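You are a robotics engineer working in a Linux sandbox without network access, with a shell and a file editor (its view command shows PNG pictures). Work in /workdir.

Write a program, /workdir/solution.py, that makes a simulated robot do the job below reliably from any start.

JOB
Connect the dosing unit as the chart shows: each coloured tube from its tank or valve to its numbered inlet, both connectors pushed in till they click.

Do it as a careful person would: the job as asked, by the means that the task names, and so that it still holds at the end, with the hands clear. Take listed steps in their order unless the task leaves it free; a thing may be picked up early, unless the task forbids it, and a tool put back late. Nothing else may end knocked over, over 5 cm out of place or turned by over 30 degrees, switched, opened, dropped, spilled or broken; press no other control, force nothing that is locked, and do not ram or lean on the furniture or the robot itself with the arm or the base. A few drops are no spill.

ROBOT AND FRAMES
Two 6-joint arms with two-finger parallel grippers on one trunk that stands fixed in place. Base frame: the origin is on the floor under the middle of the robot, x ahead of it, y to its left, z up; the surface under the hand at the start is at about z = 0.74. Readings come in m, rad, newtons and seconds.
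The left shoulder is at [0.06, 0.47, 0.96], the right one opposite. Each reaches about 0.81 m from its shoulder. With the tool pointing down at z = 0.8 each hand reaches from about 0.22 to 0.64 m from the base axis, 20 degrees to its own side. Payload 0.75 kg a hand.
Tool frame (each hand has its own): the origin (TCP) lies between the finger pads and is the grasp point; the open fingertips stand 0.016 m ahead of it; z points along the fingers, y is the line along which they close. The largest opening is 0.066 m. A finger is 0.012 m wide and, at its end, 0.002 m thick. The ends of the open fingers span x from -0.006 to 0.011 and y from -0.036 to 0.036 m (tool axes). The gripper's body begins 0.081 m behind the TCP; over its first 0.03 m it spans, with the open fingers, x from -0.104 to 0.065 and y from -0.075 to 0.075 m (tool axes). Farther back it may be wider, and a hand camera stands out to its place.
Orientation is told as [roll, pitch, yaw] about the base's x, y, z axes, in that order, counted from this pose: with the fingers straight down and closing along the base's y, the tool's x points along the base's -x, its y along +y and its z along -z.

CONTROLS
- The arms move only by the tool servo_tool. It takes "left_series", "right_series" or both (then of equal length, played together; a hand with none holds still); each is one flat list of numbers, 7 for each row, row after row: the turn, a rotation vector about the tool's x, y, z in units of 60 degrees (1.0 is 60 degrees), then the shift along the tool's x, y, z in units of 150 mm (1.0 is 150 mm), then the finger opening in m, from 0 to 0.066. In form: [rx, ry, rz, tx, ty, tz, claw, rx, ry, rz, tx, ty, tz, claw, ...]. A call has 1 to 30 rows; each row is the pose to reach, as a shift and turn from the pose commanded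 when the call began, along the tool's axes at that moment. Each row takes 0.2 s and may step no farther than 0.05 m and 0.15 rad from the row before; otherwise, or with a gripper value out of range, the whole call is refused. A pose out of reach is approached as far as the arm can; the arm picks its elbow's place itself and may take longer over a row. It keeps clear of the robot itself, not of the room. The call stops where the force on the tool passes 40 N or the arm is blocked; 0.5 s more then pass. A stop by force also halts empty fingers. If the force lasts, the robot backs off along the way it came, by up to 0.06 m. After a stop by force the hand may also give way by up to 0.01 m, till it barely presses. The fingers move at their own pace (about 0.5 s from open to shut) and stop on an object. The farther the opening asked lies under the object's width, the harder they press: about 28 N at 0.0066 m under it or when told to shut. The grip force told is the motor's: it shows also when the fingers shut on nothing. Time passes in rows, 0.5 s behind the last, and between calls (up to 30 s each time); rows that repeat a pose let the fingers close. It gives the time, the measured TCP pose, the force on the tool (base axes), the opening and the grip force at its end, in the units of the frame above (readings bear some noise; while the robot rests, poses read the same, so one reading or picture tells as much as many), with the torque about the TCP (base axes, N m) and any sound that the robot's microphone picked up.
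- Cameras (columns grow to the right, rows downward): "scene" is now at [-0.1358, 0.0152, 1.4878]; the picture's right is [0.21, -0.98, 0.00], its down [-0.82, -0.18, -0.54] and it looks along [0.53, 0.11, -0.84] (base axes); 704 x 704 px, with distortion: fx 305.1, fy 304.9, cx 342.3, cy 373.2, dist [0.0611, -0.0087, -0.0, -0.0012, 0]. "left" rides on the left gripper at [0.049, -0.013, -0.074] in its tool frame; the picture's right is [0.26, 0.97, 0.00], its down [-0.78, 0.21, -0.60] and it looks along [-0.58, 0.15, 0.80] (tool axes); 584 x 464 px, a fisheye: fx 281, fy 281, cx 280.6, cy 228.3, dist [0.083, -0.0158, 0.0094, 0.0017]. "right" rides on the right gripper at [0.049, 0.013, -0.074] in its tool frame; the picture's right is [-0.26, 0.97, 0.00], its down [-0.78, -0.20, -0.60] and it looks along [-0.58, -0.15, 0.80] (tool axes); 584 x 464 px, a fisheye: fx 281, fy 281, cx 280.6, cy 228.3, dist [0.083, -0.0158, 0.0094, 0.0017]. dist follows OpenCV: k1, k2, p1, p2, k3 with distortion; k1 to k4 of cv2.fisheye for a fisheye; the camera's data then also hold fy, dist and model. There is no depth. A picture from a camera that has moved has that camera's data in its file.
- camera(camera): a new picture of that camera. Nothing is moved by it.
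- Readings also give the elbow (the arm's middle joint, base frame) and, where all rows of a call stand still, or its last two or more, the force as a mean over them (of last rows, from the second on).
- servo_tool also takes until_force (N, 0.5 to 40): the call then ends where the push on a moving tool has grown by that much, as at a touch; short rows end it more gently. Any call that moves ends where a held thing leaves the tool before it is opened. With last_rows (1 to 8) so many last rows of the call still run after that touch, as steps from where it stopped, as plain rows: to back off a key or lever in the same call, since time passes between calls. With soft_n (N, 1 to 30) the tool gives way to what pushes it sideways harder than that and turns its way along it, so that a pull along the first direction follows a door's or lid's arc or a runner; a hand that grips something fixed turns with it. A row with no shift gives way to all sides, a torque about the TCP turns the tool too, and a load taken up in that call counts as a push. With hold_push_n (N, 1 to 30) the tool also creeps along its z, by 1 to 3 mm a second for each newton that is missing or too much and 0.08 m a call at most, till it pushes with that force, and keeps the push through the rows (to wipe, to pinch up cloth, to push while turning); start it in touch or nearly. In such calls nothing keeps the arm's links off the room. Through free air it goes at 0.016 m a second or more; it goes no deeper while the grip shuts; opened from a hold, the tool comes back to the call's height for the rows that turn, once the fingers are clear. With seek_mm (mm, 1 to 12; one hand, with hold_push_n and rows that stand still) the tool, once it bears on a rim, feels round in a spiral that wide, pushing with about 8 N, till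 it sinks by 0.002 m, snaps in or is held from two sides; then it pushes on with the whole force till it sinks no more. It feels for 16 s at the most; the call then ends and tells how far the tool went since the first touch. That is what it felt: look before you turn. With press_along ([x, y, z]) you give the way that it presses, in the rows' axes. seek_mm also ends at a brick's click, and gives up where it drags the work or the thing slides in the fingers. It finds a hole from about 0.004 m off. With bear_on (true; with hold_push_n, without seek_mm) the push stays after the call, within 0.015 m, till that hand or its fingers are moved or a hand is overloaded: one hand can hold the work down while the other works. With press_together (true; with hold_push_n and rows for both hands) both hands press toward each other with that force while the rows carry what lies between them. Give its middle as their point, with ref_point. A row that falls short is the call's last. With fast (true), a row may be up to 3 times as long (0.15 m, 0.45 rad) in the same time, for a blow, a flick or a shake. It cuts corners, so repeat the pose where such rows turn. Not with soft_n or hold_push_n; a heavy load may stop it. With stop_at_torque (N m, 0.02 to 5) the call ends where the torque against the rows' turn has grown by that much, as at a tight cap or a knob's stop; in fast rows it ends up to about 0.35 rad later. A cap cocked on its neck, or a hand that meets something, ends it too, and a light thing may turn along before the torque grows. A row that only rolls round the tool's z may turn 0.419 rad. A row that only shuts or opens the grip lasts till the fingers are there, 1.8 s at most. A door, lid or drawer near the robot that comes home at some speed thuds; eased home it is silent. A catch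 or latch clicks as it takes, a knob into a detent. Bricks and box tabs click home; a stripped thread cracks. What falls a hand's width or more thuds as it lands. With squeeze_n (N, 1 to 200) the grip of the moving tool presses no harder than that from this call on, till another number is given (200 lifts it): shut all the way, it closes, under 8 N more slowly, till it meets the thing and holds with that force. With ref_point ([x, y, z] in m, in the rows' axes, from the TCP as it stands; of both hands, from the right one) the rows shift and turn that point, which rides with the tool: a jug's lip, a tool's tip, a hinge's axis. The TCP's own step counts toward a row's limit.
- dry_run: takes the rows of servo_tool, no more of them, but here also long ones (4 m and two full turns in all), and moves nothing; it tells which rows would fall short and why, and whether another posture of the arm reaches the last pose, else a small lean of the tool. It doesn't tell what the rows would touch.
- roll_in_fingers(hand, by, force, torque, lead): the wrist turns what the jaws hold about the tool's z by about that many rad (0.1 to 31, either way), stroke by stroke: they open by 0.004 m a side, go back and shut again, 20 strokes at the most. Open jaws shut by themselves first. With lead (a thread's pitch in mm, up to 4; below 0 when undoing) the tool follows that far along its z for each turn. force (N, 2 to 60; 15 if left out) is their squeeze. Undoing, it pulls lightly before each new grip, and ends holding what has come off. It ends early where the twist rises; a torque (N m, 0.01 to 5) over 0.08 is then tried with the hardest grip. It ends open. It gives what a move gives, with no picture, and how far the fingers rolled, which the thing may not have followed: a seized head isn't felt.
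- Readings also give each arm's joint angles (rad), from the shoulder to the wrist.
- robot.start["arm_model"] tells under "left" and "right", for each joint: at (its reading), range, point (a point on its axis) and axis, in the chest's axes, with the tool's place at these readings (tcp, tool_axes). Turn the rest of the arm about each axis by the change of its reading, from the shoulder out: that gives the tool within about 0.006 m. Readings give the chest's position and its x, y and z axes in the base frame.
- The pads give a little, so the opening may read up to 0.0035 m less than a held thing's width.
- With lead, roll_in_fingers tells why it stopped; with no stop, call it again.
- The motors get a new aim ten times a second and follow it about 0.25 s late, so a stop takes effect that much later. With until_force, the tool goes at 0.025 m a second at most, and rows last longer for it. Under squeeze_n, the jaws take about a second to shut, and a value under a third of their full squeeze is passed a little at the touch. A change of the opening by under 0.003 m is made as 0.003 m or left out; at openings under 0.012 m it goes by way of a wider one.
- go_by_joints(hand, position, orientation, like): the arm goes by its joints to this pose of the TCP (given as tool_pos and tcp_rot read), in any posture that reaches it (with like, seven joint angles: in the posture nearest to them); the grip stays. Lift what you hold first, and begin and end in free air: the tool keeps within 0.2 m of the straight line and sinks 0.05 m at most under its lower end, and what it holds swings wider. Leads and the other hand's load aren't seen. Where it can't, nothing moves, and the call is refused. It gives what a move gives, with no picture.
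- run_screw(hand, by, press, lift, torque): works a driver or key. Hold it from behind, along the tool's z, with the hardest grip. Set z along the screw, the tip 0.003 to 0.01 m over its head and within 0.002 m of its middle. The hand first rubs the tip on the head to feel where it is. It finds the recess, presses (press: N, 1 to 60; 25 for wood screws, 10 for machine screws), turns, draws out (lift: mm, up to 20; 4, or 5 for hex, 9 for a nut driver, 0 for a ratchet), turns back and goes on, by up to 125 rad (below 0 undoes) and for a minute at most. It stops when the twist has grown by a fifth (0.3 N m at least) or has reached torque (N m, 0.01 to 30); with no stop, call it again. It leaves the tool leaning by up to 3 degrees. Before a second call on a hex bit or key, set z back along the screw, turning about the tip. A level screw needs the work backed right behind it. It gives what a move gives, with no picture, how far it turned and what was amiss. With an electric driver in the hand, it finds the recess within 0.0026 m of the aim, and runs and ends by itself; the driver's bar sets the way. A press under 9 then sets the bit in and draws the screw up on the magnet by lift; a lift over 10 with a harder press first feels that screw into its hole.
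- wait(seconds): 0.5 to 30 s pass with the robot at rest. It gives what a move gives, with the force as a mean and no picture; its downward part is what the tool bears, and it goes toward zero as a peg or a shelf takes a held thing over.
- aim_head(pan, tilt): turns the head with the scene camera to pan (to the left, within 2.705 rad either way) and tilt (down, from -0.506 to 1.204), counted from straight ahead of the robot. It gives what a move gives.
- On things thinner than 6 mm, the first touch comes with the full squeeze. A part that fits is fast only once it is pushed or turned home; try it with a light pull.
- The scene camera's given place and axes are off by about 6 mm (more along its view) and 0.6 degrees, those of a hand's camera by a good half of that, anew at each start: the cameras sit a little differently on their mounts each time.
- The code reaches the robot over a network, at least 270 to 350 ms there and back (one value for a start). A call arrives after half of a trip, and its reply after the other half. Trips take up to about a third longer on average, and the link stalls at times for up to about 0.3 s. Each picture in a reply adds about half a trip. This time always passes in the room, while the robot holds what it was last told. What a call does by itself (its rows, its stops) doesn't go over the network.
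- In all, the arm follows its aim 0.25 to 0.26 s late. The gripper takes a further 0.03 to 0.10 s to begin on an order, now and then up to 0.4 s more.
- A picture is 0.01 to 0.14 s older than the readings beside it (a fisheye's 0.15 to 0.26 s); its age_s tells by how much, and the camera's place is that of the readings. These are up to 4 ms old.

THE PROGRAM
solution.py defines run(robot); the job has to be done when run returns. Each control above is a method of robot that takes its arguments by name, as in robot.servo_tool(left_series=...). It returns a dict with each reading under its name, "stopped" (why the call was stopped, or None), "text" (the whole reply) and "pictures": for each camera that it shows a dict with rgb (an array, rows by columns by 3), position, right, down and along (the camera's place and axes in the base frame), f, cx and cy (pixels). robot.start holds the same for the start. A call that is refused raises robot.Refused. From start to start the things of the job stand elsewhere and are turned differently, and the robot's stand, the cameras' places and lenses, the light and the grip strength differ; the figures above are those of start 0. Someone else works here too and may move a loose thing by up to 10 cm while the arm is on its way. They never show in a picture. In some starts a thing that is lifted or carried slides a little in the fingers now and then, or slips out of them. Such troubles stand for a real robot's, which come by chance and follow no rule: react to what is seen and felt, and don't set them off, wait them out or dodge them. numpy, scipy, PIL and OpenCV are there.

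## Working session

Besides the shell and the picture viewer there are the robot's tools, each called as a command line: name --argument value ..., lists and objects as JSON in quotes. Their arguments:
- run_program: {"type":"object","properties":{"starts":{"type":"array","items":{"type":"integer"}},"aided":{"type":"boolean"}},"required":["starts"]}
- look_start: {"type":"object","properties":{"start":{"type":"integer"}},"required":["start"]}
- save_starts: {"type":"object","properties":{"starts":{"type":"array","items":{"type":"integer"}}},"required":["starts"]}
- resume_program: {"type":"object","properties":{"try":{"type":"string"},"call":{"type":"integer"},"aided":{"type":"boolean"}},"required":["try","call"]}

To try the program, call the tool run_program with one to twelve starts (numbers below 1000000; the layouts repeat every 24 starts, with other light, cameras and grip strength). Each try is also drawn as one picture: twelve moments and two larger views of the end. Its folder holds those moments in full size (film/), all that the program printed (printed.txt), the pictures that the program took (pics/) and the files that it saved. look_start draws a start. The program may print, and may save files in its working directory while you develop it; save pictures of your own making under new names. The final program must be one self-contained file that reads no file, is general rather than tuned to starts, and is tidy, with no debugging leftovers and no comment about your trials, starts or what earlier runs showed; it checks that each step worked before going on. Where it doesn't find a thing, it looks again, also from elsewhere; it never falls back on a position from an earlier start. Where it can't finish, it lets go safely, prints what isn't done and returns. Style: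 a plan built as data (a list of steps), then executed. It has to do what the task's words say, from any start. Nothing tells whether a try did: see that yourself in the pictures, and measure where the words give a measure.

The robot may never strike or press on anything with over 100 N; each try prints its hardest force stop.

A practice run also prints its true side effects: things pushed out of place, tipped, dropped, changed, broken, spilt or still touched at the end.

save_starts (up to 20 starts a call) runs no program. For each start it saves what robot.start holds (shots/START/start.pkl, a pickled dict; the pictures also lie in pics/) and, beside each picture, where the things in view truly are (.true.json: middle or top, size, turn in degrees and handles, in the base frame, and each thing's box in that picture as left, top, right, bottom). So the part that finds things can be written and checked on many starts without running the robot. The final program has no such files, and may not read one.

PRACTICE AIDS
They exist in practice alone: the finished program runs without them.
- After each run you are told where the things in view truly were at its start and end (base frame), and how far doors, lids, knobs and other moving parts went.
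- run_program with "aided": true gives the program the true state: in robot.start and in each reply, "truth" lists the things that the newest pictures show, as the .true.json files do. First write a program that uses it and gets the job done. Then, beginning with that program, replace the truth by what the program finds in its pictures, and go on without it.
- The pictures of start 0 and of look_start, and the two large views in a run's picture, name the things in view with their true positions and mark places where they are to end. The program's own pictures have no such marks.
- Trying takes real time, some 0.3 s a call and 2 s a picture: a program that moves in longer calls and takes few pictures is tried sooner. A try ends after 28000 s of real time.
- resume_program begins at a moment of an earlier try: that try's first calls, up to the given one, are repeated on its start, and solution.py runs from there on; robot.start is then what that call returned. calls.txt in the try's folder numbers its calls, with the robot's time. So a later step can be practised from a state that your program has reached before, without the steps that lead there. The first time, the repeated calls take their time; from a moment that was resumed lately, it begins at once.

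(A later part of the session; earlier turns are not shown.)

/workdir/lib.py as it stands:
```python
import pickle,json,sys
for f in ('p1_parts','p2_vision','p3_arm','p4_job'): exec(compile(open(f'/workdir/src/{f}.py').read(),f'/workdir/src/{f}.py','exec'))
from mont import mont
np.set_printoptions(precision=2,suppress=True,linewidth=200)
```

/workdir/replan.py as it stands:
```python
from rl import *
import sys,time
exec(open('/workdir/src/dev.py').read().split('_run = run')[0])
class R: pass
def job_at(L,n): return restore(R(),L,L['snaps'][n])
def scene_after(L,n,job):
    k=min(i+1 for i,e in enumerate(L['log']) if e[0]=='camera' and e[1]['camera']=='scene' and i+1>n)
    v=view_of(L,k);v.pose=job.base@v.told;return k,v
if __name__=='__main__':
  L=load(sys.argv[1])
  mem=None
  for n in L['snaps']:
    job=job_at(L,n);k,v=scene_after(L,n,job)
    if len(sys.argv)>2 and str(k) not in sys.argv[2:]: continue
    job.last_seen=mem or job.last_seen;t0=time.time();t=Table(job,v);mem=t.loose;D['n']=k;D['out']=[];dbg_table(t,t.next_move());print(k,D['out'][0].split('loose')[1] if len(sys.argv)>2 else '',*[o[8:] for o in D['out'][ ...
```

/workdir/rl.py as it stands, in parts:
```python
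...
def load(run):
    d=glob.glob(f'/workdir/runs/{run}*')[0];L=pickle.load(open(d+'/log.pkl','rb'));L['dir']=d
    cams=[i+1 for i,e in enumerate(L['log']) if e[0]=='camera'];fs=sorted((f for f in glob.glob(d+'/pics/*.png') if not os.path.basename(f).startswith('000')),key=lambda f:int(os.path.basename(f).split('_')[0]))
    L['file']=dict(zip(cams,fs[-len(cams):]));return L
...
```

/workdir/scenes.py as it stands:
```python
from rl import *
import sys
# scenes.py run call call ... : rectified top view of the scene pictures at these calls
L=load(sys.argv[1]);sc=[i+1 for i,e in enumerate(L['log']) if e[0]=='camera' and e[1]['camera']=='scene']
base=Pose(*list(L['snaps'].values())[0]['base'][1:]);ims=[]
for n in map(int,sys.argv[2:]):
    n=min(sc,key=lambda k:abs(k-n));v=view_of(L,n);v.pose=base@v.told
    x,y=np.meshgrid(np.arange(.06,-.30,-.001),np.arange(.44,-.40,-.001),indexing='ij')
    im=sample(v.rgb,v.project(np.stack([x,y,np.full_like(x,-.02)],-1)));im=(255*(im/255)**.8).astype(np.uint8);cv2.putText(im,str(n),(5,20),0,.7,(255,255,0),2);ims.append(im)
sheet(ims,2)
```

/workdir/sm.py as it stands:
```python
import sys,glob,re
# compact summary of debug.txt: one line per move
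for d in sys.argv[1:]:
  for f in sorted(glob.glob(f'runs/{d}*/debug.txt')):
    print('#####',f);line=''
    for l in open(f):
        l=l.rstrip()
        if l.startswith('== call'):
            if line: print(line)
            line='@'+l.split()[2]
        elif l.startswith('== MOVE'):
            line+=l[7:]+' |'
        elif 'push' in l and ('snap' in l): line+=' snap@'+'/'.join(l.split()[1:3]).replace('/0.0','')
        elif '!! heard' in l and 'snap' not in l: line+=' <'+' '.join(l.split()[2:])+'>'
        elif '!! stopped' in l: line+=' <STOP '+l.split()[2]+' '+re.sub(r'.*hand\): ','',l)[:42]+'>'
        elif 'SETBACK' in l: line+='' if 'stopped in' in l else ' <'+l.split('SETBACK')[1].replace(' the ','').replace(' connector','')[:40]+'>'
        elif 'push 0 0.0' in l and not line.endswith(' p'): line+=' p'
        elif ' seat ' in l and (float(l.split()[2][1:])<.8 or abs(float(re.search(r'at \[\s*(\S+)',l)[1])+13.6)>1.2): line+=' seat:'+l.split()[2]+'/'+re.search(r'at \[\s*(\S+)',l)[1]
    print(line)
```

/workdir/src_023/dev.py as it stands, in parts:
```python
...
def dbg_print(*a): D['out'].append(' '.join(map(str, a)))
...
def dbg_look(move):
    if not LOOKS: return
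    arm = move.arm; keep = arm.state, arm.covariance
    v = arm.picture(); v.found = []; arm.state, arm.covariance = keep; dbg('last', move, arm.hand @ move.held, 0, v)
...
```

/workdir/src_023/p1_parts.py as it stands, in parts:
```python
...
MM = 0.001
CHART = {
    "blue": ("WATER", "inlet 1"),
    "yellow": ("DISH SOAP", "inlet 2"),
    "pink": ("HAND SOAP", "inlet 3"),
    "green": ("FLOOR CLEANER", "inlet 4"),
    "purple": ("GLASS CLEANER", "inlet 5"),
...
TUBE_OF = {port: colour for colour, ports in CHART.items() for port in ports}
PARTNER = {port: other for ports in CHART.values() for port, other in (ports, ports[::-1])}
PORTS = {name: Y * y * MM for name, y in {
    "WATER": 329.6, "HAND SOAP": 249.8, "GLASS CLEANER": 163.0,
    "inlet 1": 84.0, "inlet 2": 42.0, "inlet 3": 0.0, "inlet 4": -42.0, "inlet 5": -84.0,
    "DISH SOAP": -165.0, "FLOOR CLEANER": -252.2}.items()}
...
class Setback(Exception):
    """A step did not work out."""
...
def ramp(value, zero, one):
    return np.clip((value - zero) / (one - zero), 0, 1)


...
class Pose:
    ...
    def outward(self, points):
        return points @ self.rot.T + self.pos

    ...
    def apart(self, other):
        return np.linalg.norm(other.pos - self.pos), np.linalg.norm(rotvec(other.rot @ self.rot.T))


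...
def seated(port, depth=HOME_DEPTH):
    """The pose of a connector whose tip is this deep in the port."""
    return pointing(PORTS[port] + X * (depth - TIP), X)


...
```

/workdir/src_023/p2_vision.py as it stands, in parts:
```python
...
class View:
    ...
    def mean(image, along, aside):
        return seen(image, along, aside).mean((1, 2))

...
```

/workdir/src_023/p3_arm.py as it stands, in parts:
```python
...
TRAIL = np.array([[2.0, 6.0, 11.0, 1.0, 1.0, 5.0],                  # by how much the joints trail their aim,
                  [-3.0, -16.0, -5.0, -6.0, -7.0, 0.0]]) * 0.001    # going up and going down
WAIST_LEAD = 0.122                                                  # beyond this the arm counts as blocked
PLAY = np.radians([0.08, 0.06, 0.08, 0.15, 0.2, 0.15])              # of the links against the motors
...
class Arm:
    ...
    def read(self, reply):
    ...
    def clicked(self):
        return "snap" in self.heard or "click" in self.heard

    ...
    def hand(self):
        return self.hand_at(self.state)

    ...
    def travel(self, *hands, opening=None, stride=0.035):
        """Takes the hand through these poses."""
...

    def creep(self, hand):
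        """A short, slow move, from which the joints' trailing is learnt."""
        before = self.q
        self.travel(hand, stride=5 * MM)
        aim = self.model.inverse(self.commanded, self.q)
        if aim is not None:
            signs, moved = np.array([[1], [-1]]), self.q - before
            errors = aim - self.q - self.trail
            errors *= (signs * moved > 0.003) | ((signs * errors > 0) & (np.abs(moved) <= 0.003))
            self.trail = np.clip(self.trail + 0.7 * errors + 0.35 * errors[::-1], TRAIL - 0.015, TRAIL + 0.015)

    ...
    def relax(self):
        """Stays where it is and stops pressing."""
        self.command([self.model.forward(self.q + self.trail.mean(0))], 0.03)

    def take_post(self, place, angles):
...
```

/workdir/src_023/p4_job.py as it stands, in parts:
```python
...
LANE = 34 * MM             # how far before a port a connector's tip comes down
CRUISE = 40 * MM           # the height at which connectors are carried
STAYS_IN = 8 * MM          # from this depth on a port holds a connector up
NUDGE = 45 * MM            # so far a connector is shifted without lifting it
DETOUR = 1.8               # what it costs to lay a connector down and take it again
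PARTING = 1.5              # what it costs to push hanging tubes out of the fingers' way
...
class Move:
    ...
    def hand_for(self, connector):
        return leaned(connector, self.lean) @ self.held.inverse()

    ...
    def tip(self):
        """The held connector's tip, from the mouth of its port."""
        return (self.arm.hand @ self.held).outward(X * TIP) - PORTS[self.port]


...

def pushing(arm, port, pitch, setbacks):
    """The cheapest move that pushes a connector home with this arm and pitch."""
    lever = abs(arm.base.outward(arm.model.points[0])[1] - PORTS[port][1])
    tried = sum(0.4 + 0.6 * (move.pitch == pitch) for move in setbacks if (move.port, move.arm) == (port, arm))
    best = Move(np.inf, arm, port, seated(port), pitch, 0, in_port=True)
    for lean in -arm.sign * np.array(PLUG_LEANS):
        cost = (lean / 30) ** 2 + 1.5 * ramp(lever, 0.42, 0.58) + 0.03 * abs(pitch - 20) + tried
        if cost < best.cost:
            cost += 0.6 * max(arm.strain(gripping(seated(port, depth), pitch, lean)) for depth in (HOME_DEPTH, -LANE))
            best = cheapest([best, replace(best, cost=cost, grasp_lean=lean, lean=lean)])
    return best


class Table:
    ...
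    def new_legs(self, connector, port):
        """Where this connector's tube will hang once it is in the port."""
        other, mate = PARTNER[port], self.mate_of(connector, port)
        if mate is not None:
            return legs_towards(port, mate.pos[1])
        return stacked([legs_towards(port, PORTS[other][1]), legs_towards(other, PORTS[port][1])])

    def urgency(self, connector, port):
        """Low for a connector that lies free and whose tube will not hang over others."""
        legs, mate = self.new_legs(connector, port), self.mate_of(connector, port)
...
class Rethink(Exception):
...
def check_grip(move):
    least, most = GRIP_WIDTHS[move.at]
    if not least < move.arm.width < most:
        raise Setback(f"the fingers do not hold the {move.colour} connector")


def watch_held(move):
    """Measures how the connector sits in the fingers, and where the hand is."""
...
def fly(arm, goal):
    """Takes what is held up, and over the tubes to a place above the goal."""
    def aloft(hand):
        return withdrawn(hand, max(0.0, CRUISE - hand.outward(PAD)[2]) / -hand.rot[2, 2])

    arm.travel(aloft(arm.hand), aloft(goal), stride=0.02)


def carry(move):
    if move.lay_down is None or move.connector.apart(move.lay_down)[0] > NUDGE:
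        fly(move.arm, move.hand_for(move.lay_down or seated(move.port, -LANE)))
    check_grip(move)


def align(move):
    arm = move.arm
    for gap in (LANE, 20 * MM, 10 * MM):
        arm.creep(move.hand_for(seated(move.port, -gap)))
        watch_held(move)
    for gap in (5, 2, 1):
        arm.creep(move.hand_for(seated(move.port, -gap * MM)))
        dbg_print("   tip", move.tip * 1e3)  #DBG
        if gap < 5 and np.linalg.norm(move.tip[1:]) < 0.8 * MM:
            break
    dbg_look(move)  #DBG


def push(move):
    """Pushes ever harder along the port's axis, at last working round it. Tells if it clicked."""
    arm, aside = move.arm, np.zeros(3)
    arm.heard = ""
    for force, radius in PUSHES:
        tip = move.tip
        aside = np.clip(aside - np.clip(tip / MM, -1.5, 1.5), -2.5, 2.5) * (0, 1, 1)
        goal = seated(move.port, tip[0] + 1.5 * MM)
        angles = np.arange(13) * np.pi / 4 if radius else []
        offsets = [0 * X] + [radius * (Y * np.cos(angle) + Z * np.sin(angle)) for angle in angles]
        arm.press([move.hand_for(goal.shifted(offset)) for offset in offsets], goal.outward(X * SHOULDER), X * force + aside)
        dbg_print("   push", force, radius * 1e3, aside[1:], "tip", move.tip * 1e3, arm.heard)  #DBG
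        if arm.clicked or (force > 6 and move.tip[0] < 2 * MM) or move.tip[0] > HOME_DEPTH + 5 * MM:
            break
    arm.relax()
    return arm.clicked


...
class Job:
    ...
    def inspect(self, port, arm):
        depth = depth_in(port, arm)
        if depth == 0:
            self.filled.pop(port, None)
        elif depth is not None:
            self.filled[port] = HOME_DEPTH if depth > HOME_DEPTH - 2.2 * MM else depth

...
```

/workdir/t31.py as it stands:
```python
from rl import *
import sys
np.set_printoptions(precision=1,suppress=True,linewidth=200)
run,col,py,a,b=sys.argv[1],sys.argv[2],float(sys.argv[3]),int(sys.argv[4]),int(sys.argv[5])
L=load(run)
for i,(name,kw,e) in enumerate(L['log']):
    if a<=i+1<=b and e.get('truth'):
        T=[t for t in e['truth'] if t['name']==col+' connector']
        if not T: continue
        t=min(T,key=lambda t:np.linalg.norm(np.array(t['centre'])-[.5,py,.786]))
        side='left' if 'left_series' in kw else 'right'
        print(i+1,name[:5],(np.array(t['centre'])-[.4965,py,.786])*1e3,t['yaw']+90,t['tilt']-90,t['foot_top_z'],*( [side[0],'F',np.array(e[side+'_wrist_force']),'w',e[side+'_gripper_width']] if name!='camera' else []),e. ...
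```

View /workdir/v/a.png

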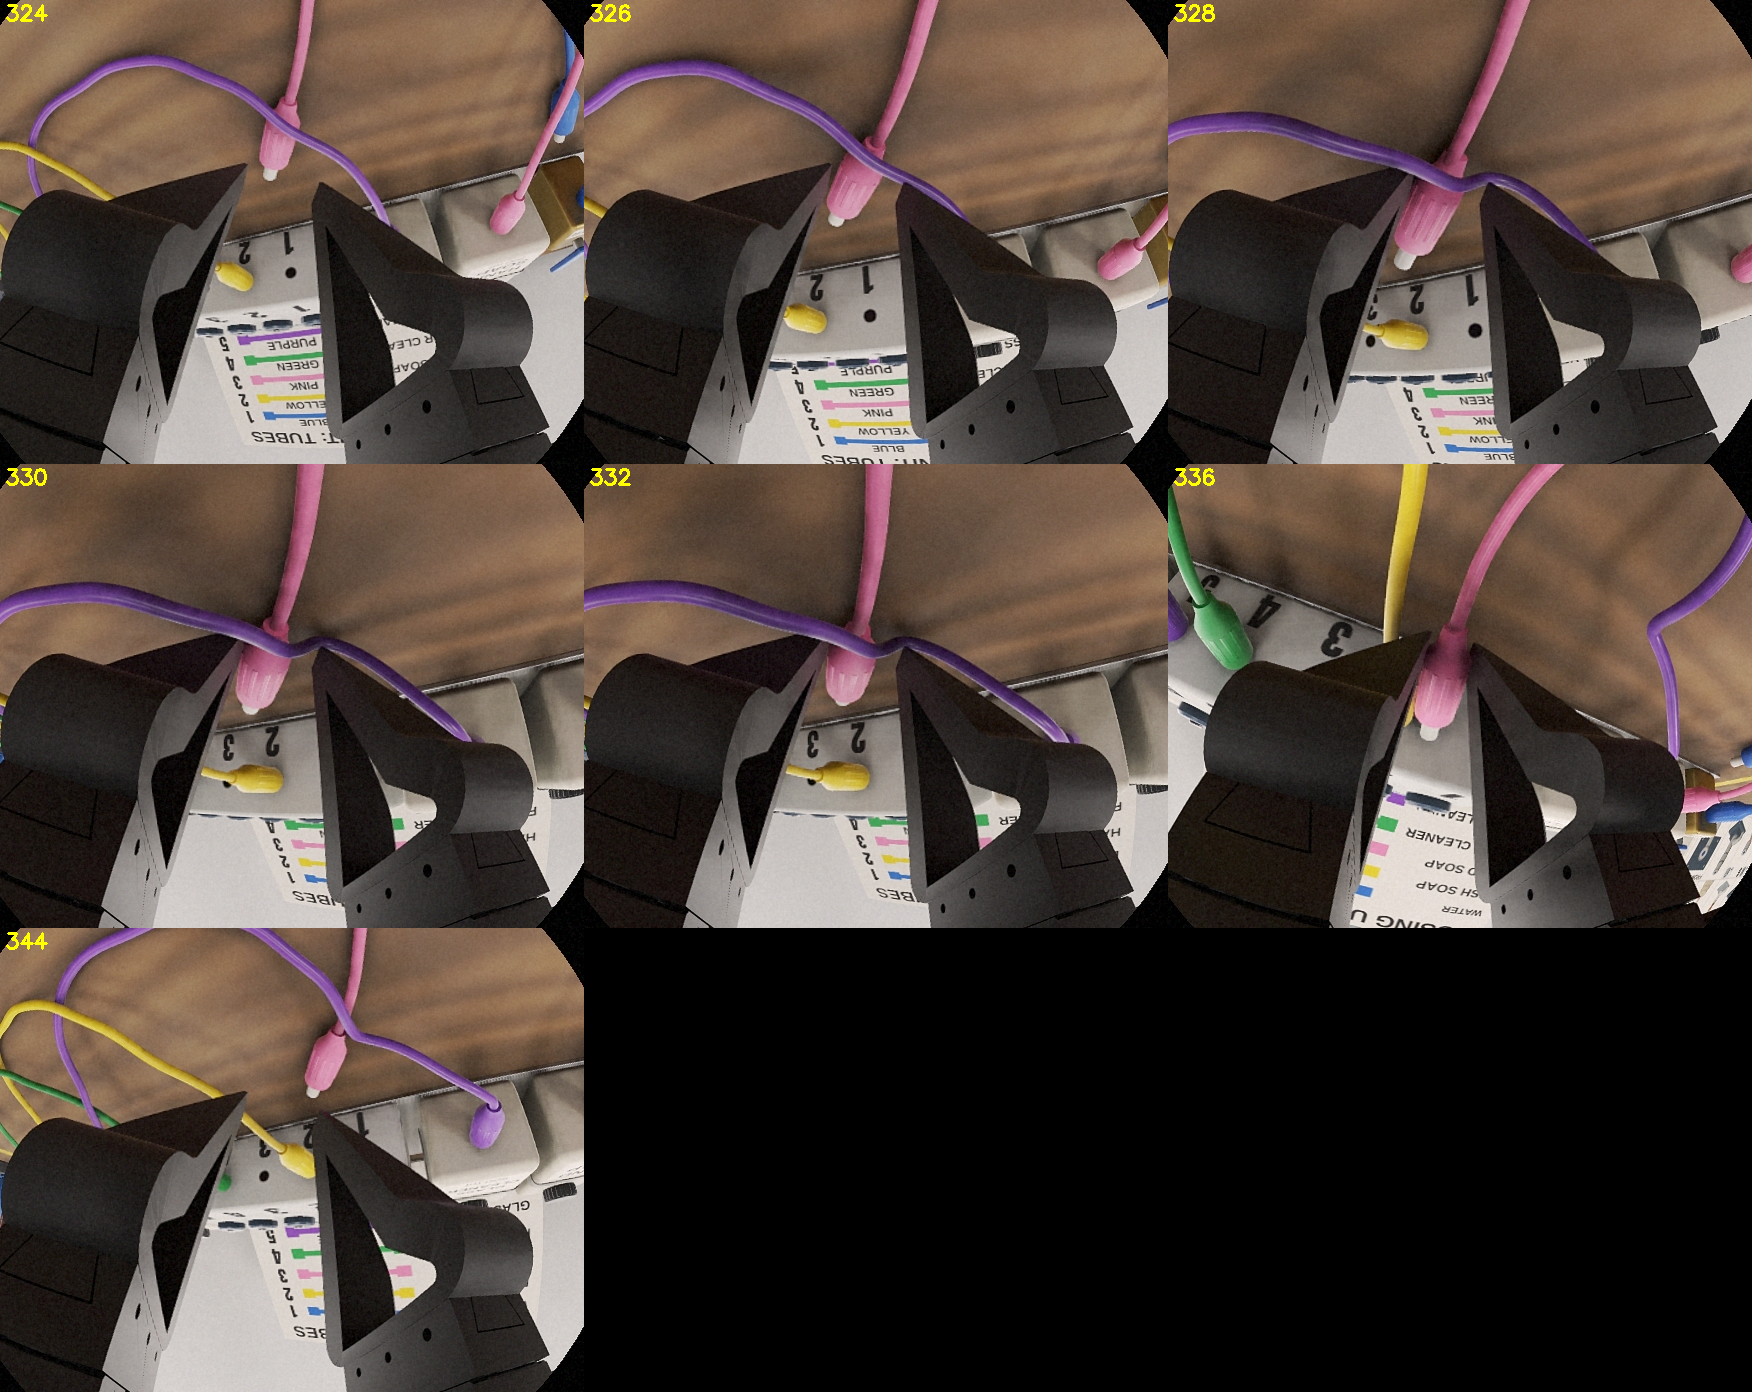

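```bash
cd /workdir; cat > t32.py <<'E'
from rl import *
import sys
np.set_printoptions(precision=2,suppress=True,linewidth=200)
H=[];S=[]
for d in sorted(glob.glob('runs/02[23]_start*')):
    L=pickle.load(open(d+'/log.pkl','rb'));h=[]
    for f in L['fits']:
        t=f['truth']
        if t is None: continue
        c=np.array(t['centre'],float);c[2]=np.mean([c[2],np.mean(t['foot_top_z']),np.mean(t['foot_top_z'])])
        e=(f['pose'][0]+f['origin']-c)*1e3
        if f['tag']=='held' and abs(f['pose'][0][0]+.0395)<.003 and np.abs(e).max()<4: h.append(np.r_[e,f['side']=='left',abs(f['pose'][0][1])<.1])
        if f['tag']=='seat' and f['q']>.6: S.append((f['pose'][0][0]*1e3,c[0]*1e3,f['q'],e[1],e[2]))
    h=np.array(h);H.append(h);print(d,'L',h[h[:,3]==1,:3].mean(0),h[h[:,3]==1,:3].std(0),'R',h[h[:,3]==0,:3].mean(0),h[h[:,3]==0,:3].std(0))
H=np.vstack(H);print(H.mean(0),H.std(0))
for k in (0,1):
    for j in (0,1): m=(H[:,3]==k)&(H[:,4]==j);print(k,j,m.sum(),H[m,:3].mean(0),H[m,:3].std(0))
S=np.array(S)
for v in np.unique(S[:,1]): m=S[:,1]==v;print(v,m.sum(),S[m,0].mean(),S[m,0].std(),np.sort(S[m,0])[[0,-1]],S[m,3:].mean(0))
print(np.sort(S[S[:,1]==513,0])[:12])
E
python t32.py
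```

```text
runs/022_start25 L [-0.19  0.02 -0.2 ] [0.41 0.25 0.44] R [-0.58  0.18 -0.37] [0.29 0.06 0.36]
runs/022_start26 L [-0.58 -0.23 -0.14] [0.18 0.36 0.27] R [-0.88  0.1   0.31] [0.61 0.18 0.4 ]
runs/022_start28 L [-0.58  0.1   0.18] [0.42 0.05 0.13] R [-0.49 -0.   -0.1 ] [0.36 0.26 0.14]
runs/022_start30 L [-0.71 -0.29  0.15] [0.46 0.27 0.22] R [-0.72  0.06  0.14] [0.28 0.34 0.15]
runs/022_start31 L [-0.73  0.1  -0.32] [0.56 0.27 0.28] R [-0.77 -0.13 -0.1 ] [0.4  0.36 0.18]
runs/022_start34 L [-0.35 -0.05 -0.07] [0.48 0.13 0.2 ] R [-0.4   0.21  0.03] [0.28 0.33 0.46]
runs/022_start35 L [-0.37  0.1  -0.19] [0.6  0.4  0.23] R [-0.51  0.21  0.18] [0.59 0.17 0.41]
runs/022_start36 L [-0.56 -0.08  0.06] [0.4  0.32 0.3 ] R [-0.17 -0.31 -0.5 ] [0.85 0.19 0.67]
runs/023_start25 L [-0.11 -0.19 -0.08] [0.49 0.24 0.55] R [-0.48 -0.16 -0.39] [0.68 0.21 0.61]
runs/023_start28 L [-0.69 -0.26  0.04] [0.53 0.33 0.33] R [-1.17  0.06  0.57] [0.4  0.23 0.59]
runs/023_start37 L [-0.69  0.    0.16] [0.63 0.35 0.38] R [-0.16 -0.23 -0.32] [0.62 0.26 0.54]
runs/023_start38 L [-0.19 -0.19 -0.22] [0.43 0.19 0.29] R [-0.17 -0.16 -0.13] [0.35 0.27 0.49]
runs/023_start40 L [-0.69 -0.08  0.01] [0.5  0.38 0.49] R [-0.31 -0.33 -0.3 ] [0.83 0.47 0.53]
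runs/023_start41 L [-0.46 -0.    0.37] [0.57 0.17 0.33] R [ 0.27 -0.04 -0.63] [1.19 0.34 1.24]
runs/023_start42 L [-0.73 -0.11  0.45] [0.61 0.33 0.43] R [-0.37 -0.17 -0.63] [0.43 0.31 0.47]
runs/023_start43 L [-0.42 -0.   -0.36] [0.58 0.46 0.41] R [-0.47  0.06  0.19] [0.5  0.25 0.39]
[-0.55 -0.05 -0.01  0.49  0.54] [0.63 0.32 0.57 0.5  0.5 ]
0 0 32 [-0.24 -0.08 -0.35] [0.84 0.36 0.75]
0 1 57 [-0.78  0.01  0.2 ] [0.49 0.28 0.53]
1 0 48 [-0.28 -0.16 -0.11] [0.5  0.34 0.4 ]
1 1 36 [-0.8   0.05  0.11] [0.46 0.27 0.43]
506.0 1 -20.255084619901492 0.0 [-20.26 -20.26] [0.36 0.76]
510.0 1 -16.71362088898242 0.0 [-16.71 -16.71] [-0.25  0.31]
511.0 3 -15.89899707570779 0.10855334741027581 [-16.02 -15.76] [0.18 0.02]
512.0 19 -14.478156808255111 0.3425724241340468 [-15.08 -13.83] [-0.21  0.32]
513.0 314 -13.7943129397493 0.34773034343987624 [-14.83 -12.75] [-0.09  0.28]
[-14.83 -14.79 -14.76 -14.74 -14.7  -14.68 -14.61 -14.57 -14.52 -14.51 -14.49 -14.49]
```

```bash
cd /workdir; cat > t33.py <<'E'
from rl import *
np.set_printoptions(precision=1,suppress=True,linewidth=200)
R=[]
for d in sorted(glob.glob('runs/02[123]_start*')):
    L=pickle.load(open(d+'/log.pkl','rb'));prev=None
    for i,(name,kw,e) in enumerate(L['log']):
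        if name!='servo_tool': continue
        side='left' if 'left_series' in kw else 'right';s=np.array(kw[side+'_series']).reshape(-1,7)
        if s[-1,6]==0 and e[side+'_gripper_width']>.002 and e[side+'_tool_pos'][2]>.815 and len(s)>3:
            R.append((np.linalg.norm(e[side+'_wrist_force']),d[5:],i+1,np.array(e[side+'_wrist_force']),len(s)))
R.sort(key=lambda r:-r[0]);print(len(R),np.percentile([r[0] for r in R],[50,75,90,95]))
for r in R[:25]: print('%.1f'%r[0],*r[1:])
E
python t33.py; python sm.py 022 | grep -v "| p snap@[0-9.]*\(/[0-9.]*\)\?$" | cut -c1-170 | head -70
```

```text
235 [5.5 6.5 7.3 7.7]
24.3 023_start43 334 [-1.8 24.2 -1.3] 13
23.7 023_start38 364 [  7.6 -21.8  -5.3] 16
11.4 023_start38 348 [  4.6 -10.3  -1.7] 11
10.3 023_start38 487 [ 5.4 -7.2 -5. ] 13
9.7 022_start34 372 [ 6.3 -6.8 -2.7] 10
9.0 022_start28 254 [-3.8  8.1 -0.3] 13
8.5 023_start25 315 [ 5.4  6.3 -2. ] 13
8.4 023_start43 227 [ 5.2 -6.2 -2.2] 11
8.2 022_start30 418 [ 4.7 -6.5 -1.6] 17
8.0 023_start28 348 [ 5.3 -5.7 -2. ] 12
7.8 022_start35 170 [ 5.3 -5.5 -1.8] 12
7.8 021_start8 258 [-3.7  6.9  0.2] 12
7.7 022_start26 202 [ 3.5 -6.4 -2.5] 12
7.7 023_start40 368 [ 4.1 -6.1 -2.2] 10
7.6 022_start25 173 [ 4.9  5.5 -2. ] 12
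7.6 023_start37 269 [ 4.  -6.  -2.5] 12
7.5 022_start31 119 [-5.6 -5.   0.6] 10
7.5 022_start34 140 [ 4.4 -5.6 -2.3] 12
7.3 023_start28 203 [ 4.1  5.6 -2.4] 12
7.3 021_start23 236 [-3.9 -6.2 -0.2] 12
7.3 022_start28 70 [ 5.2 -4.9 -1.6] 10
7.3 021_start9 388 [-2.1 -7.   0.3] 13
7.3 023_start25 283 [ 5.2 -4.6 -2.3] 13
7.3 022_start30 276 [-4.8  5.5 -0.2] 15
7.3 023_start28 187 [ 2.9  6.4 -1.9] 9
##### runs/022_start25/debug.txt
@266 yel(-269,410,-3) i2 l P24 L10/0 c1.1 k0.0 | <fingers do not holdyellow> seat:q0.00/-13.1
@284 yel(-269,409,-3) i2 l P18 L20/0 c1.8 k0.0 | < RETHINK>
@290 yel(-288,401,20) i2 l P18 L0/0 c0.5 k0.0 | <yellow is not where it was seen> seat:q0.00/-13.1
@299 yel(-268,410,-1) i2 l P30 L20/0 c2.3 k0.0 | <yellow is not where it was seen>
@308 blu(-152,249,-47) i1 l P12 L20/0 c1.7 k0.0 | <fingers do not holdblue>
@326 yel(-211,408,-174) i2 l P12 L-10/-10 c2.2 k0.3 | < RETHINK>
@332 yel(-187,414,0) i2 l P12 L10/-10 c1.9 k0.0 | <yellow is not where it was seen> seat:q0.00/-13.1
@415 yel(-61,-62,8) i2 r P12 L0/0 c9.0 k3.8 CAGED TO(-91,-30) | <yellow is not where it was seen>
@428 yel(-109,-65,24) i2 r P18 L0/0 c7.9 k3.4 CAGED TO(-109,-97) | <yellow is not where it was seen>
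@464 seat:q1.00/-14.9
@491 yel(-58,-47,24) i2 r P12 L0/0 c9.8 k3.8 CAGED TO(-88,-25) | <yellow is not where it was seen>
@499 yel(-190,-98,14) i2 l P18 L-20/0 c3.6 k0.0 | <yellow is not where it was seen>
@534 seat:q1.00/-14.9
@587
##### runs/022_start26/debug.txt
@226 pin(-144,-1,-35) HAND  l P30 L-10/0 c1.0 k0.3 | <pink is not where it was seen> seat:q0.00/-13.1
@319 pin(-102,133,-134) HAND  l P12 L10/0 c7.9 k3.0 CAGED | <pink is not where it was seen> seat:q0.00/-13.1
@361 gre(-81,-253,12) i4 r P18 L-20/0 c1.3 k0.0 | p snap@14 seat:q1.00/-14.8
@432
@457
##### runs/022_start28/debug.txt
@229 blu(-65,253,-11) i1 l P12 L0/0 c6.1 k3.0 CAGED TO(-95,221) |
@280 gre(-88,-162,20) i4 r P12 L-10/-10 c5.7 k3.1 CAGED TO(-88,-117) |
@328 gre(-83,-109,34) i4 r P18 L-20/0 c1.3 k0.0 | <fingers do not holdgreen>
@346 gre(-65,-132,24) i4 r P12 L-10/0 c2.1 k1.1 | <STOP 357 the held thing left the tool; the commande> seat:q0.00/-13.1
@425 seat:q1.00/-15.1
@451 pin(-18,18,-26) i3 r P30 L0/0 c7.5 k3.5 COLLAR CAGED TO(-60,6) | <STOP 464 the force on the tool passed its limit at >
@471 pin(-21,19,-24) i3 r P30 L0/0 c7.0 k3.4 COLLAR CAGED TO(-60,-2) | <STOP 484 the held thing left the tool; the commande> <484 pop>
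##### runs/022_start30/debug.txt
@334 yel(-56,-64,0) i2 r P12 L0/0 c7.9 k3.8 CAGED TO(-86,-32) | < RETHINK>
@340 yel(-61,-70,16) i2 r P12 L10/10 c7.4 k3.1 CAGED TO(-91,-102) |
@355 yel(-88,-90,12) i2 r P24 L0/0 c3.3 k0.0 COLLAR TO(-88,44) | < RETHINK>
@361 yel(-72,-80,21) i2 r P18 L10/10 c4.4 k1.0 COLLAR TO(-102,54) |
@377 yel(-106,18,79) i2 r P18 L0/0 c2.9 k0.1 COLLAR TO(-106,63) | < RETHINK>
@383 yel(-112,21,66) i2 r P24 L0/0 c2.5 k0.0 COLLAR TO(-112,66) |
@399 yel(-111,29,84) i2 l P12 L-10/-10 c2.6 k1.2 | < RETHINK>
@442
@468
##### runs/022_start31/debug.txt
@94 yel(-65,-89,0) i2 r P30 L0/0 c3.2 k0.0 TO(-65,15) |
@179 blu(-78,258,0) i1 l P12 L0/0 c2.0 k0.0 TO(-78,290) |
@194 yel(-197,-167,0) DISH  r P30 L10/0 c1.2 k0.0 | <yellow is not where it was seen>
@237 pur(-106,52,36) GLASS l P12 L0/0 c2.4 k0.0 COLLAR TO(-106,74) |
@424
@450
##### runs/022_start34/debug.txt
@163 blu(-83,223,-24) i1 l P12 L0/0 c3.8 k0.0 COLLAR TO(-83,268) |
@244 yel(-90,-55,24) i2 r P12 L0/0 c2.2 k0.0 TO(-90,-115) |
@363 pin(-55,102,-22) i3 l P18 L-10/-10 c3.4 k0.8 TO(-120,70) |
@379 pin(-108,84,-36) i3 l P18 L0/0 c5.0 k3.0 CAGED TO(-138,72) | < RETHINK>
@385 pin(-121,85,-43) i3 l P12 L0/0 c5.1 k2.3 COLLAR CAGED TO(-121,63) |
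@438
@463
##### runs/022_start35/debug.txt
@263 pin(-108,112,-24) i3 l P12 L20/-10 c2.0 k0.4 | p snap@14 seat:q1.00/-14.8
@361
@387
##### runs/022_start36/debug.txt
@301 pur(-25,-10,-4) GLASS l P30 L0/0 c11.0 k3.4 COLLAR CAGED TO(-60,-22) |
@350 pur(-51,-15,-18) GLASS r P30 L20/20 c5.9 k2.2 TO(-116,64) |
@370 pur(-123,55,69) GLASS l P12 L0/0 c8.1 k3.8 CAGED | < RETHINK>
@410
@436
```

```bash
cd /workdir; python scenes.py 023_start38 162 292 339 355 421 474 538 564
```

```text
(no output)
```

View /workdir/v/a.png

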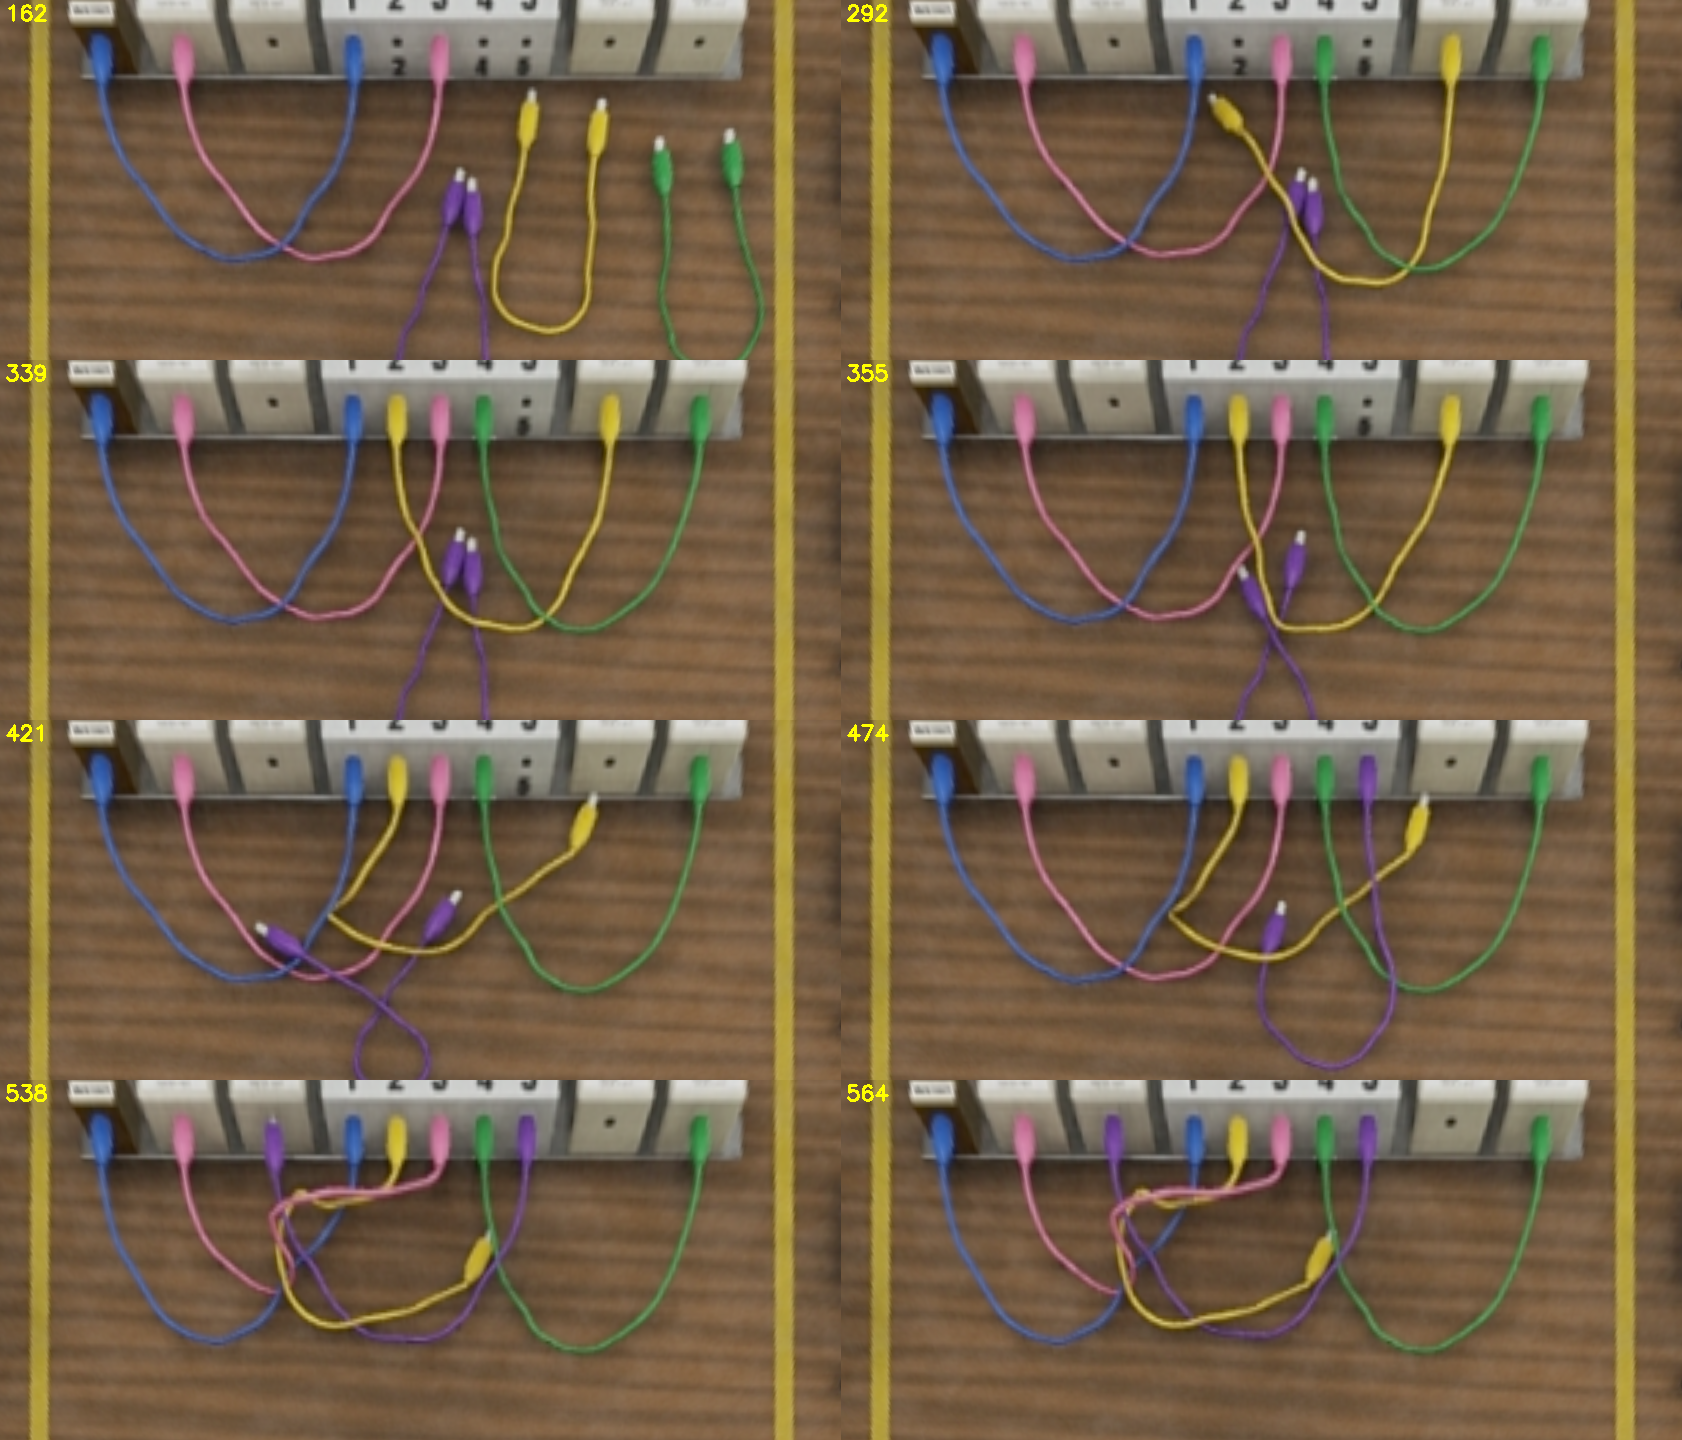

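```bash
cd /workdir; awk '/== call 355/,/== call 421/' runs/023_start38/debug.txt | cut -c1-150 | grep -v "push [0-9]* 0.0" ; python t31.py 023_start38 purple .168 362 368;  python t31.py 023_start38 purple .168 408 418
```

```text
== call 355 t 522 loose pu(-126,-14,-12) pu(-161,30,24)
== MOVE pur(-126,-14,-12) GLASS l P18 L0/0 c0.1 k0.0
  #358 sight q1.00 m0 at [-129.6  -14.1  -38.1] ax [-12.5  -0.4] hand [ 0.7 -2.5 70. ] 18.5 ERR [-0.7 -0.1 -0.1] yaw -0.6 tilt 0
   blocked 0000000000000011000000000000000010000000000000000
  #360 sight q1.00 m0 at [-129.   -13.8  -38.2] ax [-12.5  -0.3] hand [-2.6 -0.  31.3] 18.0 ERR [-0.1  0.2 -0.2] yaw -0.6 tilt 0
  #362 sight q0.90 m0 at [-128.8  -14.1  -38.9] ax [-12.7   0.4] hand [-2.  -1.3 12.4] 17.2 ERR [ 0.1 -0.1 -0.9] yaw -0.8 tilt 0
   grasp miss [ 0.7 -1.3  0.1] 0.0156
  #366 held q0.79 m0 at [-70.7 139.7   7.8] ax [1.9 7.6] hand [-2.3  0.1 11.7] 10.5 ERR [ 0.2  0.7 -0.2] yaw -0.0 tilt 7
  #368 held q0.89 m0 at [-62.7 141.7   2.7] ax [ 0.1 -0.3] hand [-1.9  0.1 11.1] 10.8 ERR [ 0.2  0.7 -0.3] yaw 0.1 tilt -1
  #370 held q0.89 m0 at [-53.4 145.3  -1.5] ax [-0.8 -0.3] hand [-1.9  0.2 11.1] 10.8 ERR [-0.5  0.3 -0.5] yaw -0.8 tilt -1
   tip [-21.  -18.   -1.8]
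   tip [-16.2 -18.4  -1. ]
   tip [-13.3 -18.4   0.6]
   push 6.5 0.0 [2.5 2.5] tip [-27.8 -15.2   0.2] 
  #382 held q0.87 m0 at [-72.7 142.9   2.8] ax [-0.7  0.8] hand [-1.8  0.2 11. ] 10.6 ERR [ 0.2  0.9 -0.2] yaw 0.3 tilt 0
  #384 held q0.90 m0 at [-62.7 146.   -1.5] ax [-0.9 -0.3] hand [-1.8  0.2 10.9] 10.7 ERR [-0.8 -0.  -0.5] yaw 0.1 tilt -1
  #386 held q0.88 m0 at [-53.9 146.6  -2. ] ax [-1.2 -0.4] hand [-1.9  0.2 11.1] 10.5 ERR [-0.   0.6  0. ] yaw -0.2 tilt -1
   tip [-18.4 -17.   -1.6]
   tip [-14.4 -17.3  -1.4]
   tip [-12.  -16.9   0. ]
   push 6.5 0.0 [2.5 2. ] tip [-28.8 -12.9   1. ] 
  #398 held q0.83 m1* at [-72.9 146.    3.4] ax [-0.4 -0. ] hand [-1.7  0.2 10.5] 10.8 ERR [-1.   1.  -0.6] yaw -0.4 tilt 0
  #400 held q0.89 m0 at [-64.  145.2   0.2] ax [-1.  -0.1] hand [-1.6  0.2 10.5] 10.8 ERR [-1.1  1.2 -0.8] yaw 0.0 tilt 0
  #402 held q0.91 m0 at [-54.3 148.4  -2.6] ax [-1.2 -0.4] hand [-1.9  0.2 10.8] 10.8 ERR [-0.4  1.4 -0.6] yaw -0.2 tilt -1
   tip [-19.1 -15.9  -2.3]
   tip [-13.6 -15.9  -0.7]
   tip [-10.7 -15.8   1.5]
   push 6.5 0.0 [2.5 2.5] tip [-18.   -5.3  -1.3] 
  !! SETBACK the purple connector does not click into GLASS CLEANER
  !! heard 414 pop
  #418 seat q0.00 m0 at [-13.1 163.    0. ] ax [0. 0.] hand [-77.8 174.6  41.9] 18.1 ERR [139.8   1.   32. ] yaw -57.0 tilt -5
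== call 421 t 614 loose ye(-24,-148,-22) pu(-148,163,59) pu(-122,-1,-36)
362 camer [-132.5 -134.   -38. ] 26.0 0 [0.74, 0.757] 
363 servo [-132.5 -134.   -38. ] 27.0 0 [0.74, 0.757] l F [-2.4  3.4  2.6] w 0.0156 
364 servo [-61.5 -33.   44. ] 1.0 5 [0.818, 0.842] l F [  7.6 -21.8  -5.3] w 0.0159 
365 servo [-41.5 -23.    9. ] 2.0 7 [0.782, 0.807] l F [-0.3 -6.6  1.6] w 0.0159 
366 camer [-41.5 -24.    8. ] 2.0 7 [0.782, 0.807] 
367 servo [-32.5 -22.    3. ] 0.0 -1 [0.779, 0.799] l F [ -0.8 -11.    0.1] w 0.0159 
368 camer [-33.5 -22.    3. ] 0.0 -1 [0.779, 0.799] 
408 servo [-23.5 -14.   -4. ] 0.0 -1 [0.773, 0.791] l F [  6.8 -19.2  -2.5] w 0.0161 
409 servo [-22.5 -12.   -2. ] 0.0 0 [0.775, 0.792] l F [  5.  -16.7  -2.8] w 0.0161 
410 servo [-17.5  -6.   -1. ] 1.0 0 [0.776, 0.794] l F [  2.  -13.9  -1.6] w 0.0161 
411 servo [-18.5  -9.    0. ] 1.0 0 [0.777, 0.795] l F [ 2.7 -7.5 -1.2] w 0.0161 
412 servo [-20.5 -11.    0. ] 0.0 0 [0.777, 0.794] l F [ 0.5 -5.1 -0.8] w 0.0161 
413 servo [-36.5 -14.   -2. ] 0.0 0 [0.775, 0.793] l F [  7.4 -11.1  -2.5] w 0.0161 
414 servo [-124.5    0.   -35. ] 60.0 -14 [0.733, 0.77] l F [-0.7  2.9  1.2] w 0.0156 pop
415 servo [-123.5   -2.   -32. ] 55.0 -5 [0.742, 0.766] l F [-3.2  4.4  2.3] w 0.0156 
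416 servo [-123.5   -1.   -32. ] 57.0 -5 [0.743, 0.766] l F [ 1.3 -1.3 -1.2] w 0.0267 
417 servo [-123.5   -1.   -32. ] 57.0 -5 [0.743, 0.766] l F [ 3.9 -7.  -2.6] w 0.0267 
418 camer [-123.5   -1.   -32. ] 57.0 -5 [0.743, 0.766] 
```

```bash
cd /workdir
for r in 022_start25 022_start26 022_start28 022_start30 022_start31 022_start34 022_start35 022_start36 023_start25 023_start28 023_start37 023_start38 023_start40 023_start41 023_start42 023_start43; do (python replan.py $r > v/old_$r.txt 2>/dev/null &) ; done; cat lib.py | head -20; nproc; sleep 100; wc -l v/old_*.txt | tail -3
```

```text
import pickle,json,sys
for f in ('p1_parts','p2_vision','p3_arm','p4_job'): exec(compile(open(f'/workdir/src/{f}.py').read(),f'/workdir/src/{f}.py','exec'))
from mont import mont
np.set_printoptions(precision=2,suppress=True,linewidth=200)
2
0 v/old_023_start42.txt
0 v/old_023_start43.txt
0 total
```

```bash
cd /workdir; python - <<'E'
import re
def sub(f,a,b):
    s=open(f).read();assert s.count(a)==1,(f,a,s.count(a));open(f,'w').write(s.replace(a,b))
J='src/p4_job.py';A='src/p3_arm.py'
sub(J,'''def pushing(arm, port, pitch, setbacks):''','''def fenced_in(connectors, ports, loop):
    """What it costs to carry connectors to these ports out of the loop that a finished tube lays round them."""
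    right, left = sorted(PORTS[port][1] for port in loop)
    if not any(right < pose.pos[1] < left and pose.pos[0] > -LOOP_DEPTH for pose in connectors):
        return 0.0
    return 3 * ramp(max(max(right - PORTS[port][1], PORTS[port][1] - left) for port in ports), 0.06, 0.14)


def pushing(arm, port, pitch, setbacks):''')
sub(J,'''DETOUR = 1.8 ''','''LOOP_DEPTH = 0.18          # how far from the unit the loop of a finished tube reaches
DETOUR = 1.8 ''')
sub(J,'''        if mate is not None:
            roots = [pose.outward(-X * 0.15)[1] for pose in (connector, mate)]
            crossed = (roots[0] - roots[1]) * (PORTS[port] - PORTS[PARTNER[port]])[1] < 0
            cost += 0.2 + 6 * crossed + 3 * abs(connector.pos[1] - PORTS[port][1])
        return cost
''','''        if mate is None:
            return cost + sum(fenced_in(self.loose[colour], self.open[colour], (port, PARTNER[port]))
                              for colour in CHART if colour != TUBE_OF[port])
        roots = [pose.outward(-X * 0.15)[1] for pose in (connector, mate)]
        crossed = (roots[0] - roots[1]) * (PORTS[port] - PORTS[PARTNER[port]])[1] < 0
        return cost + 0.2 + 6 * crossed + 3 * abs(connector.pos[1] - PORTS[port][1])
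''')
sub(J,'''    arm.travel(aloft(arm.hand), aloft(goal), stride=0.02)


def carry(move):
    if move.lay_down is None or move.connector.apart(move.lay_down)[0] > NUDGE:
        fly(move.arm, move.hand_for(move.lay_down or seated(move.port, -LANE)))
    check_grip(move)
''','''    arm.travel(aloft(arm.hand), aloft(goal), stride=0.02)
    return arm.hand.apart(aloft(goal))[0] < 40 * MM


def carry(move):
    if move.lay_down is None or move.connector.apart(move.lay_down)[0] > NUDGE:
        if not fly(move.arm, move.hand_for(move.lay_down or seated(move.port, -LANE))):
            raise Setback(f"the {move.colour} tube is caught on another one")
    check_grip(move)
''')
sub(J,'''"""Takes what is held up, and over the tubes to a place above the goal."""''','''"""Takes what is held up, and over the tubes to a place above the goal. Tells if it got there."""''')
sub(J,'''    for gap in (LANE, 20 * MM, 10 * MM):
        arm.creep(move.hand_for(seated(move.port, -gap)))
        watch_held(move)
    for gap in (5, 2, 1):
        arm.creep(move.hand_for(seated(move.port, -gap * MM)))
        dbg_print("   tip", move.tip * 1e3)  #DBG
        if gap < 5 and np.linalg.norm(move.tip[1:]) < 0.8 * MM:
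            break
    dbg_look(move)  #DBG
''','''    for gap in (LANE, 20 * MM, 10 * MM):
        arm.creep(move.hand_for(seated(move.port, -gap)), TOWING)
        watch_held(move)
    for gap in (5, 2, 1):
        arm.creep(move.hand_for(seated(move.port, -gap * MM)), TOWING)
        dbg_print("   tip", move.tip * 1e3)  #DBG
        if gap < 5 and np.linalg.norm(move.tip[1:]) < 0.8 * MM:
            break
    if np.linalg.norm(move.tip[1:]) > 4 * MM:
        raise Setback(f"the {move.colour} connector cannot be brought before {move.port}")
''')
sub(A,'''    def creep(self, hand):
        """A short, slow move, from which the joints' trailing is learnt."""''','''    def creep(self, hand, leeway=LEEWAY):
        """A short, slow move, from which the joints' trailing is learnt."""''')
sub(A,'''TRAIL - 0.015, TRAIL + 0.015)''','''TRAIL - leeway, TRAIL + leeway)''')
sub(A,'''WAIST_LEAD = ''','''LEEWAY = 0.015                                                      # by how much more they may be led,
TOWING = np.array([0.06, 0.015, 0.015, 0.02, 0.015, 0.015])         # and by how much against a tube's pull
WAIST_LEAD = ''')
sub(A,'''        """Stays where it is and stops pressing."""
''','''        """Stays where it is and stops pressing."""
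        self.trail = np.clip(self.trail, TRAIL - LEEWAY, TRAIL + LEEWAY)
''')
sub(J,'''        angles = np.arange(13) * np.pi / 4 if radius else []
''','''        radius = 2 * MM if force > 8 and tip[0] < MOUTH else radius
        angles = np.arange(13) * np.pi / 4 if radius else []
''')
sub(J,'''(force > 6 and move.tip[0] < 2 * MM)''','''(force > 11 and move.tip[0] < MOUTH)''')
sub(J,'''STAYS_IN = 8 * MM ''','''MOUTH = 3 * MM             # up to this depth a tip may still stick at a port's rim
STAYS_IN = 8 * MM ''')
sub(J,'''"""Pushes ever harder along the port's axis, at last working round it. Tells if it clicked."""''','''"""Pushes ever harder along the port's axis, working round it where it sticks. Tells if it clicked."""''')
sub(J,'''HOME_DEPTH - 2.2 * MM''','''HOME_DEPTH - 1.3 * MM''')
E
sed -i '/^def dbg_look/,+3d; /^LOOKS/d' src/dev.py; grep -n LOOKS src/dev.py; python build.py dev; grep -h -A8 "push 0 0.0" runs/023*/debug.txt | grep "push 6.5" | awk '{print $0}' | sed 's/.*tip \[ *//' | awk '{print $1}' | sort -n | tr '\n' ' '; sleep 60;  wc -l v/old_*.txt | tail -3
```

```text
1601 lines
-28.8 -27.8 -18. 0. 0.4 0.5 0.7 0.9 1. 1.3 1.3 1.3 1.4 1.4 1.4 1.4 1.4 1.8 2.1 2.4 2.4 2.4 2.4 2.5 3.8 3.8 4.1 4.2 4.6 4.6 4.6 4.6 4.8 5. 5. 5.1 5.1 5.2 5.3 5.3 5.3 5.4 5.4 5.6 5.6 5.6 5.7 5.8 5.9 6. 6. 6. 6.4 6.4 6.5 6.6 6.9 6.9 7.2 7.2 7.3 7.3 7.4 7.4 7.4 7.4 7.5 7.6 7.6 7.6 7.7 7.8 7.9 8. 8.2 8.2 8.3 8.3 8.4 8.5 8.5 8.6 8.6 8.7 8.7 8.7 8.9 8.9 9. 9. 9.1 9.1 9.2 9.2 9.3 9.4 9.5 9.6 11. 11.2 12.1 15.6 21.8    12 v/old_023_start42.txt
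   16 v/old_023_start43.txt
  228 total
```

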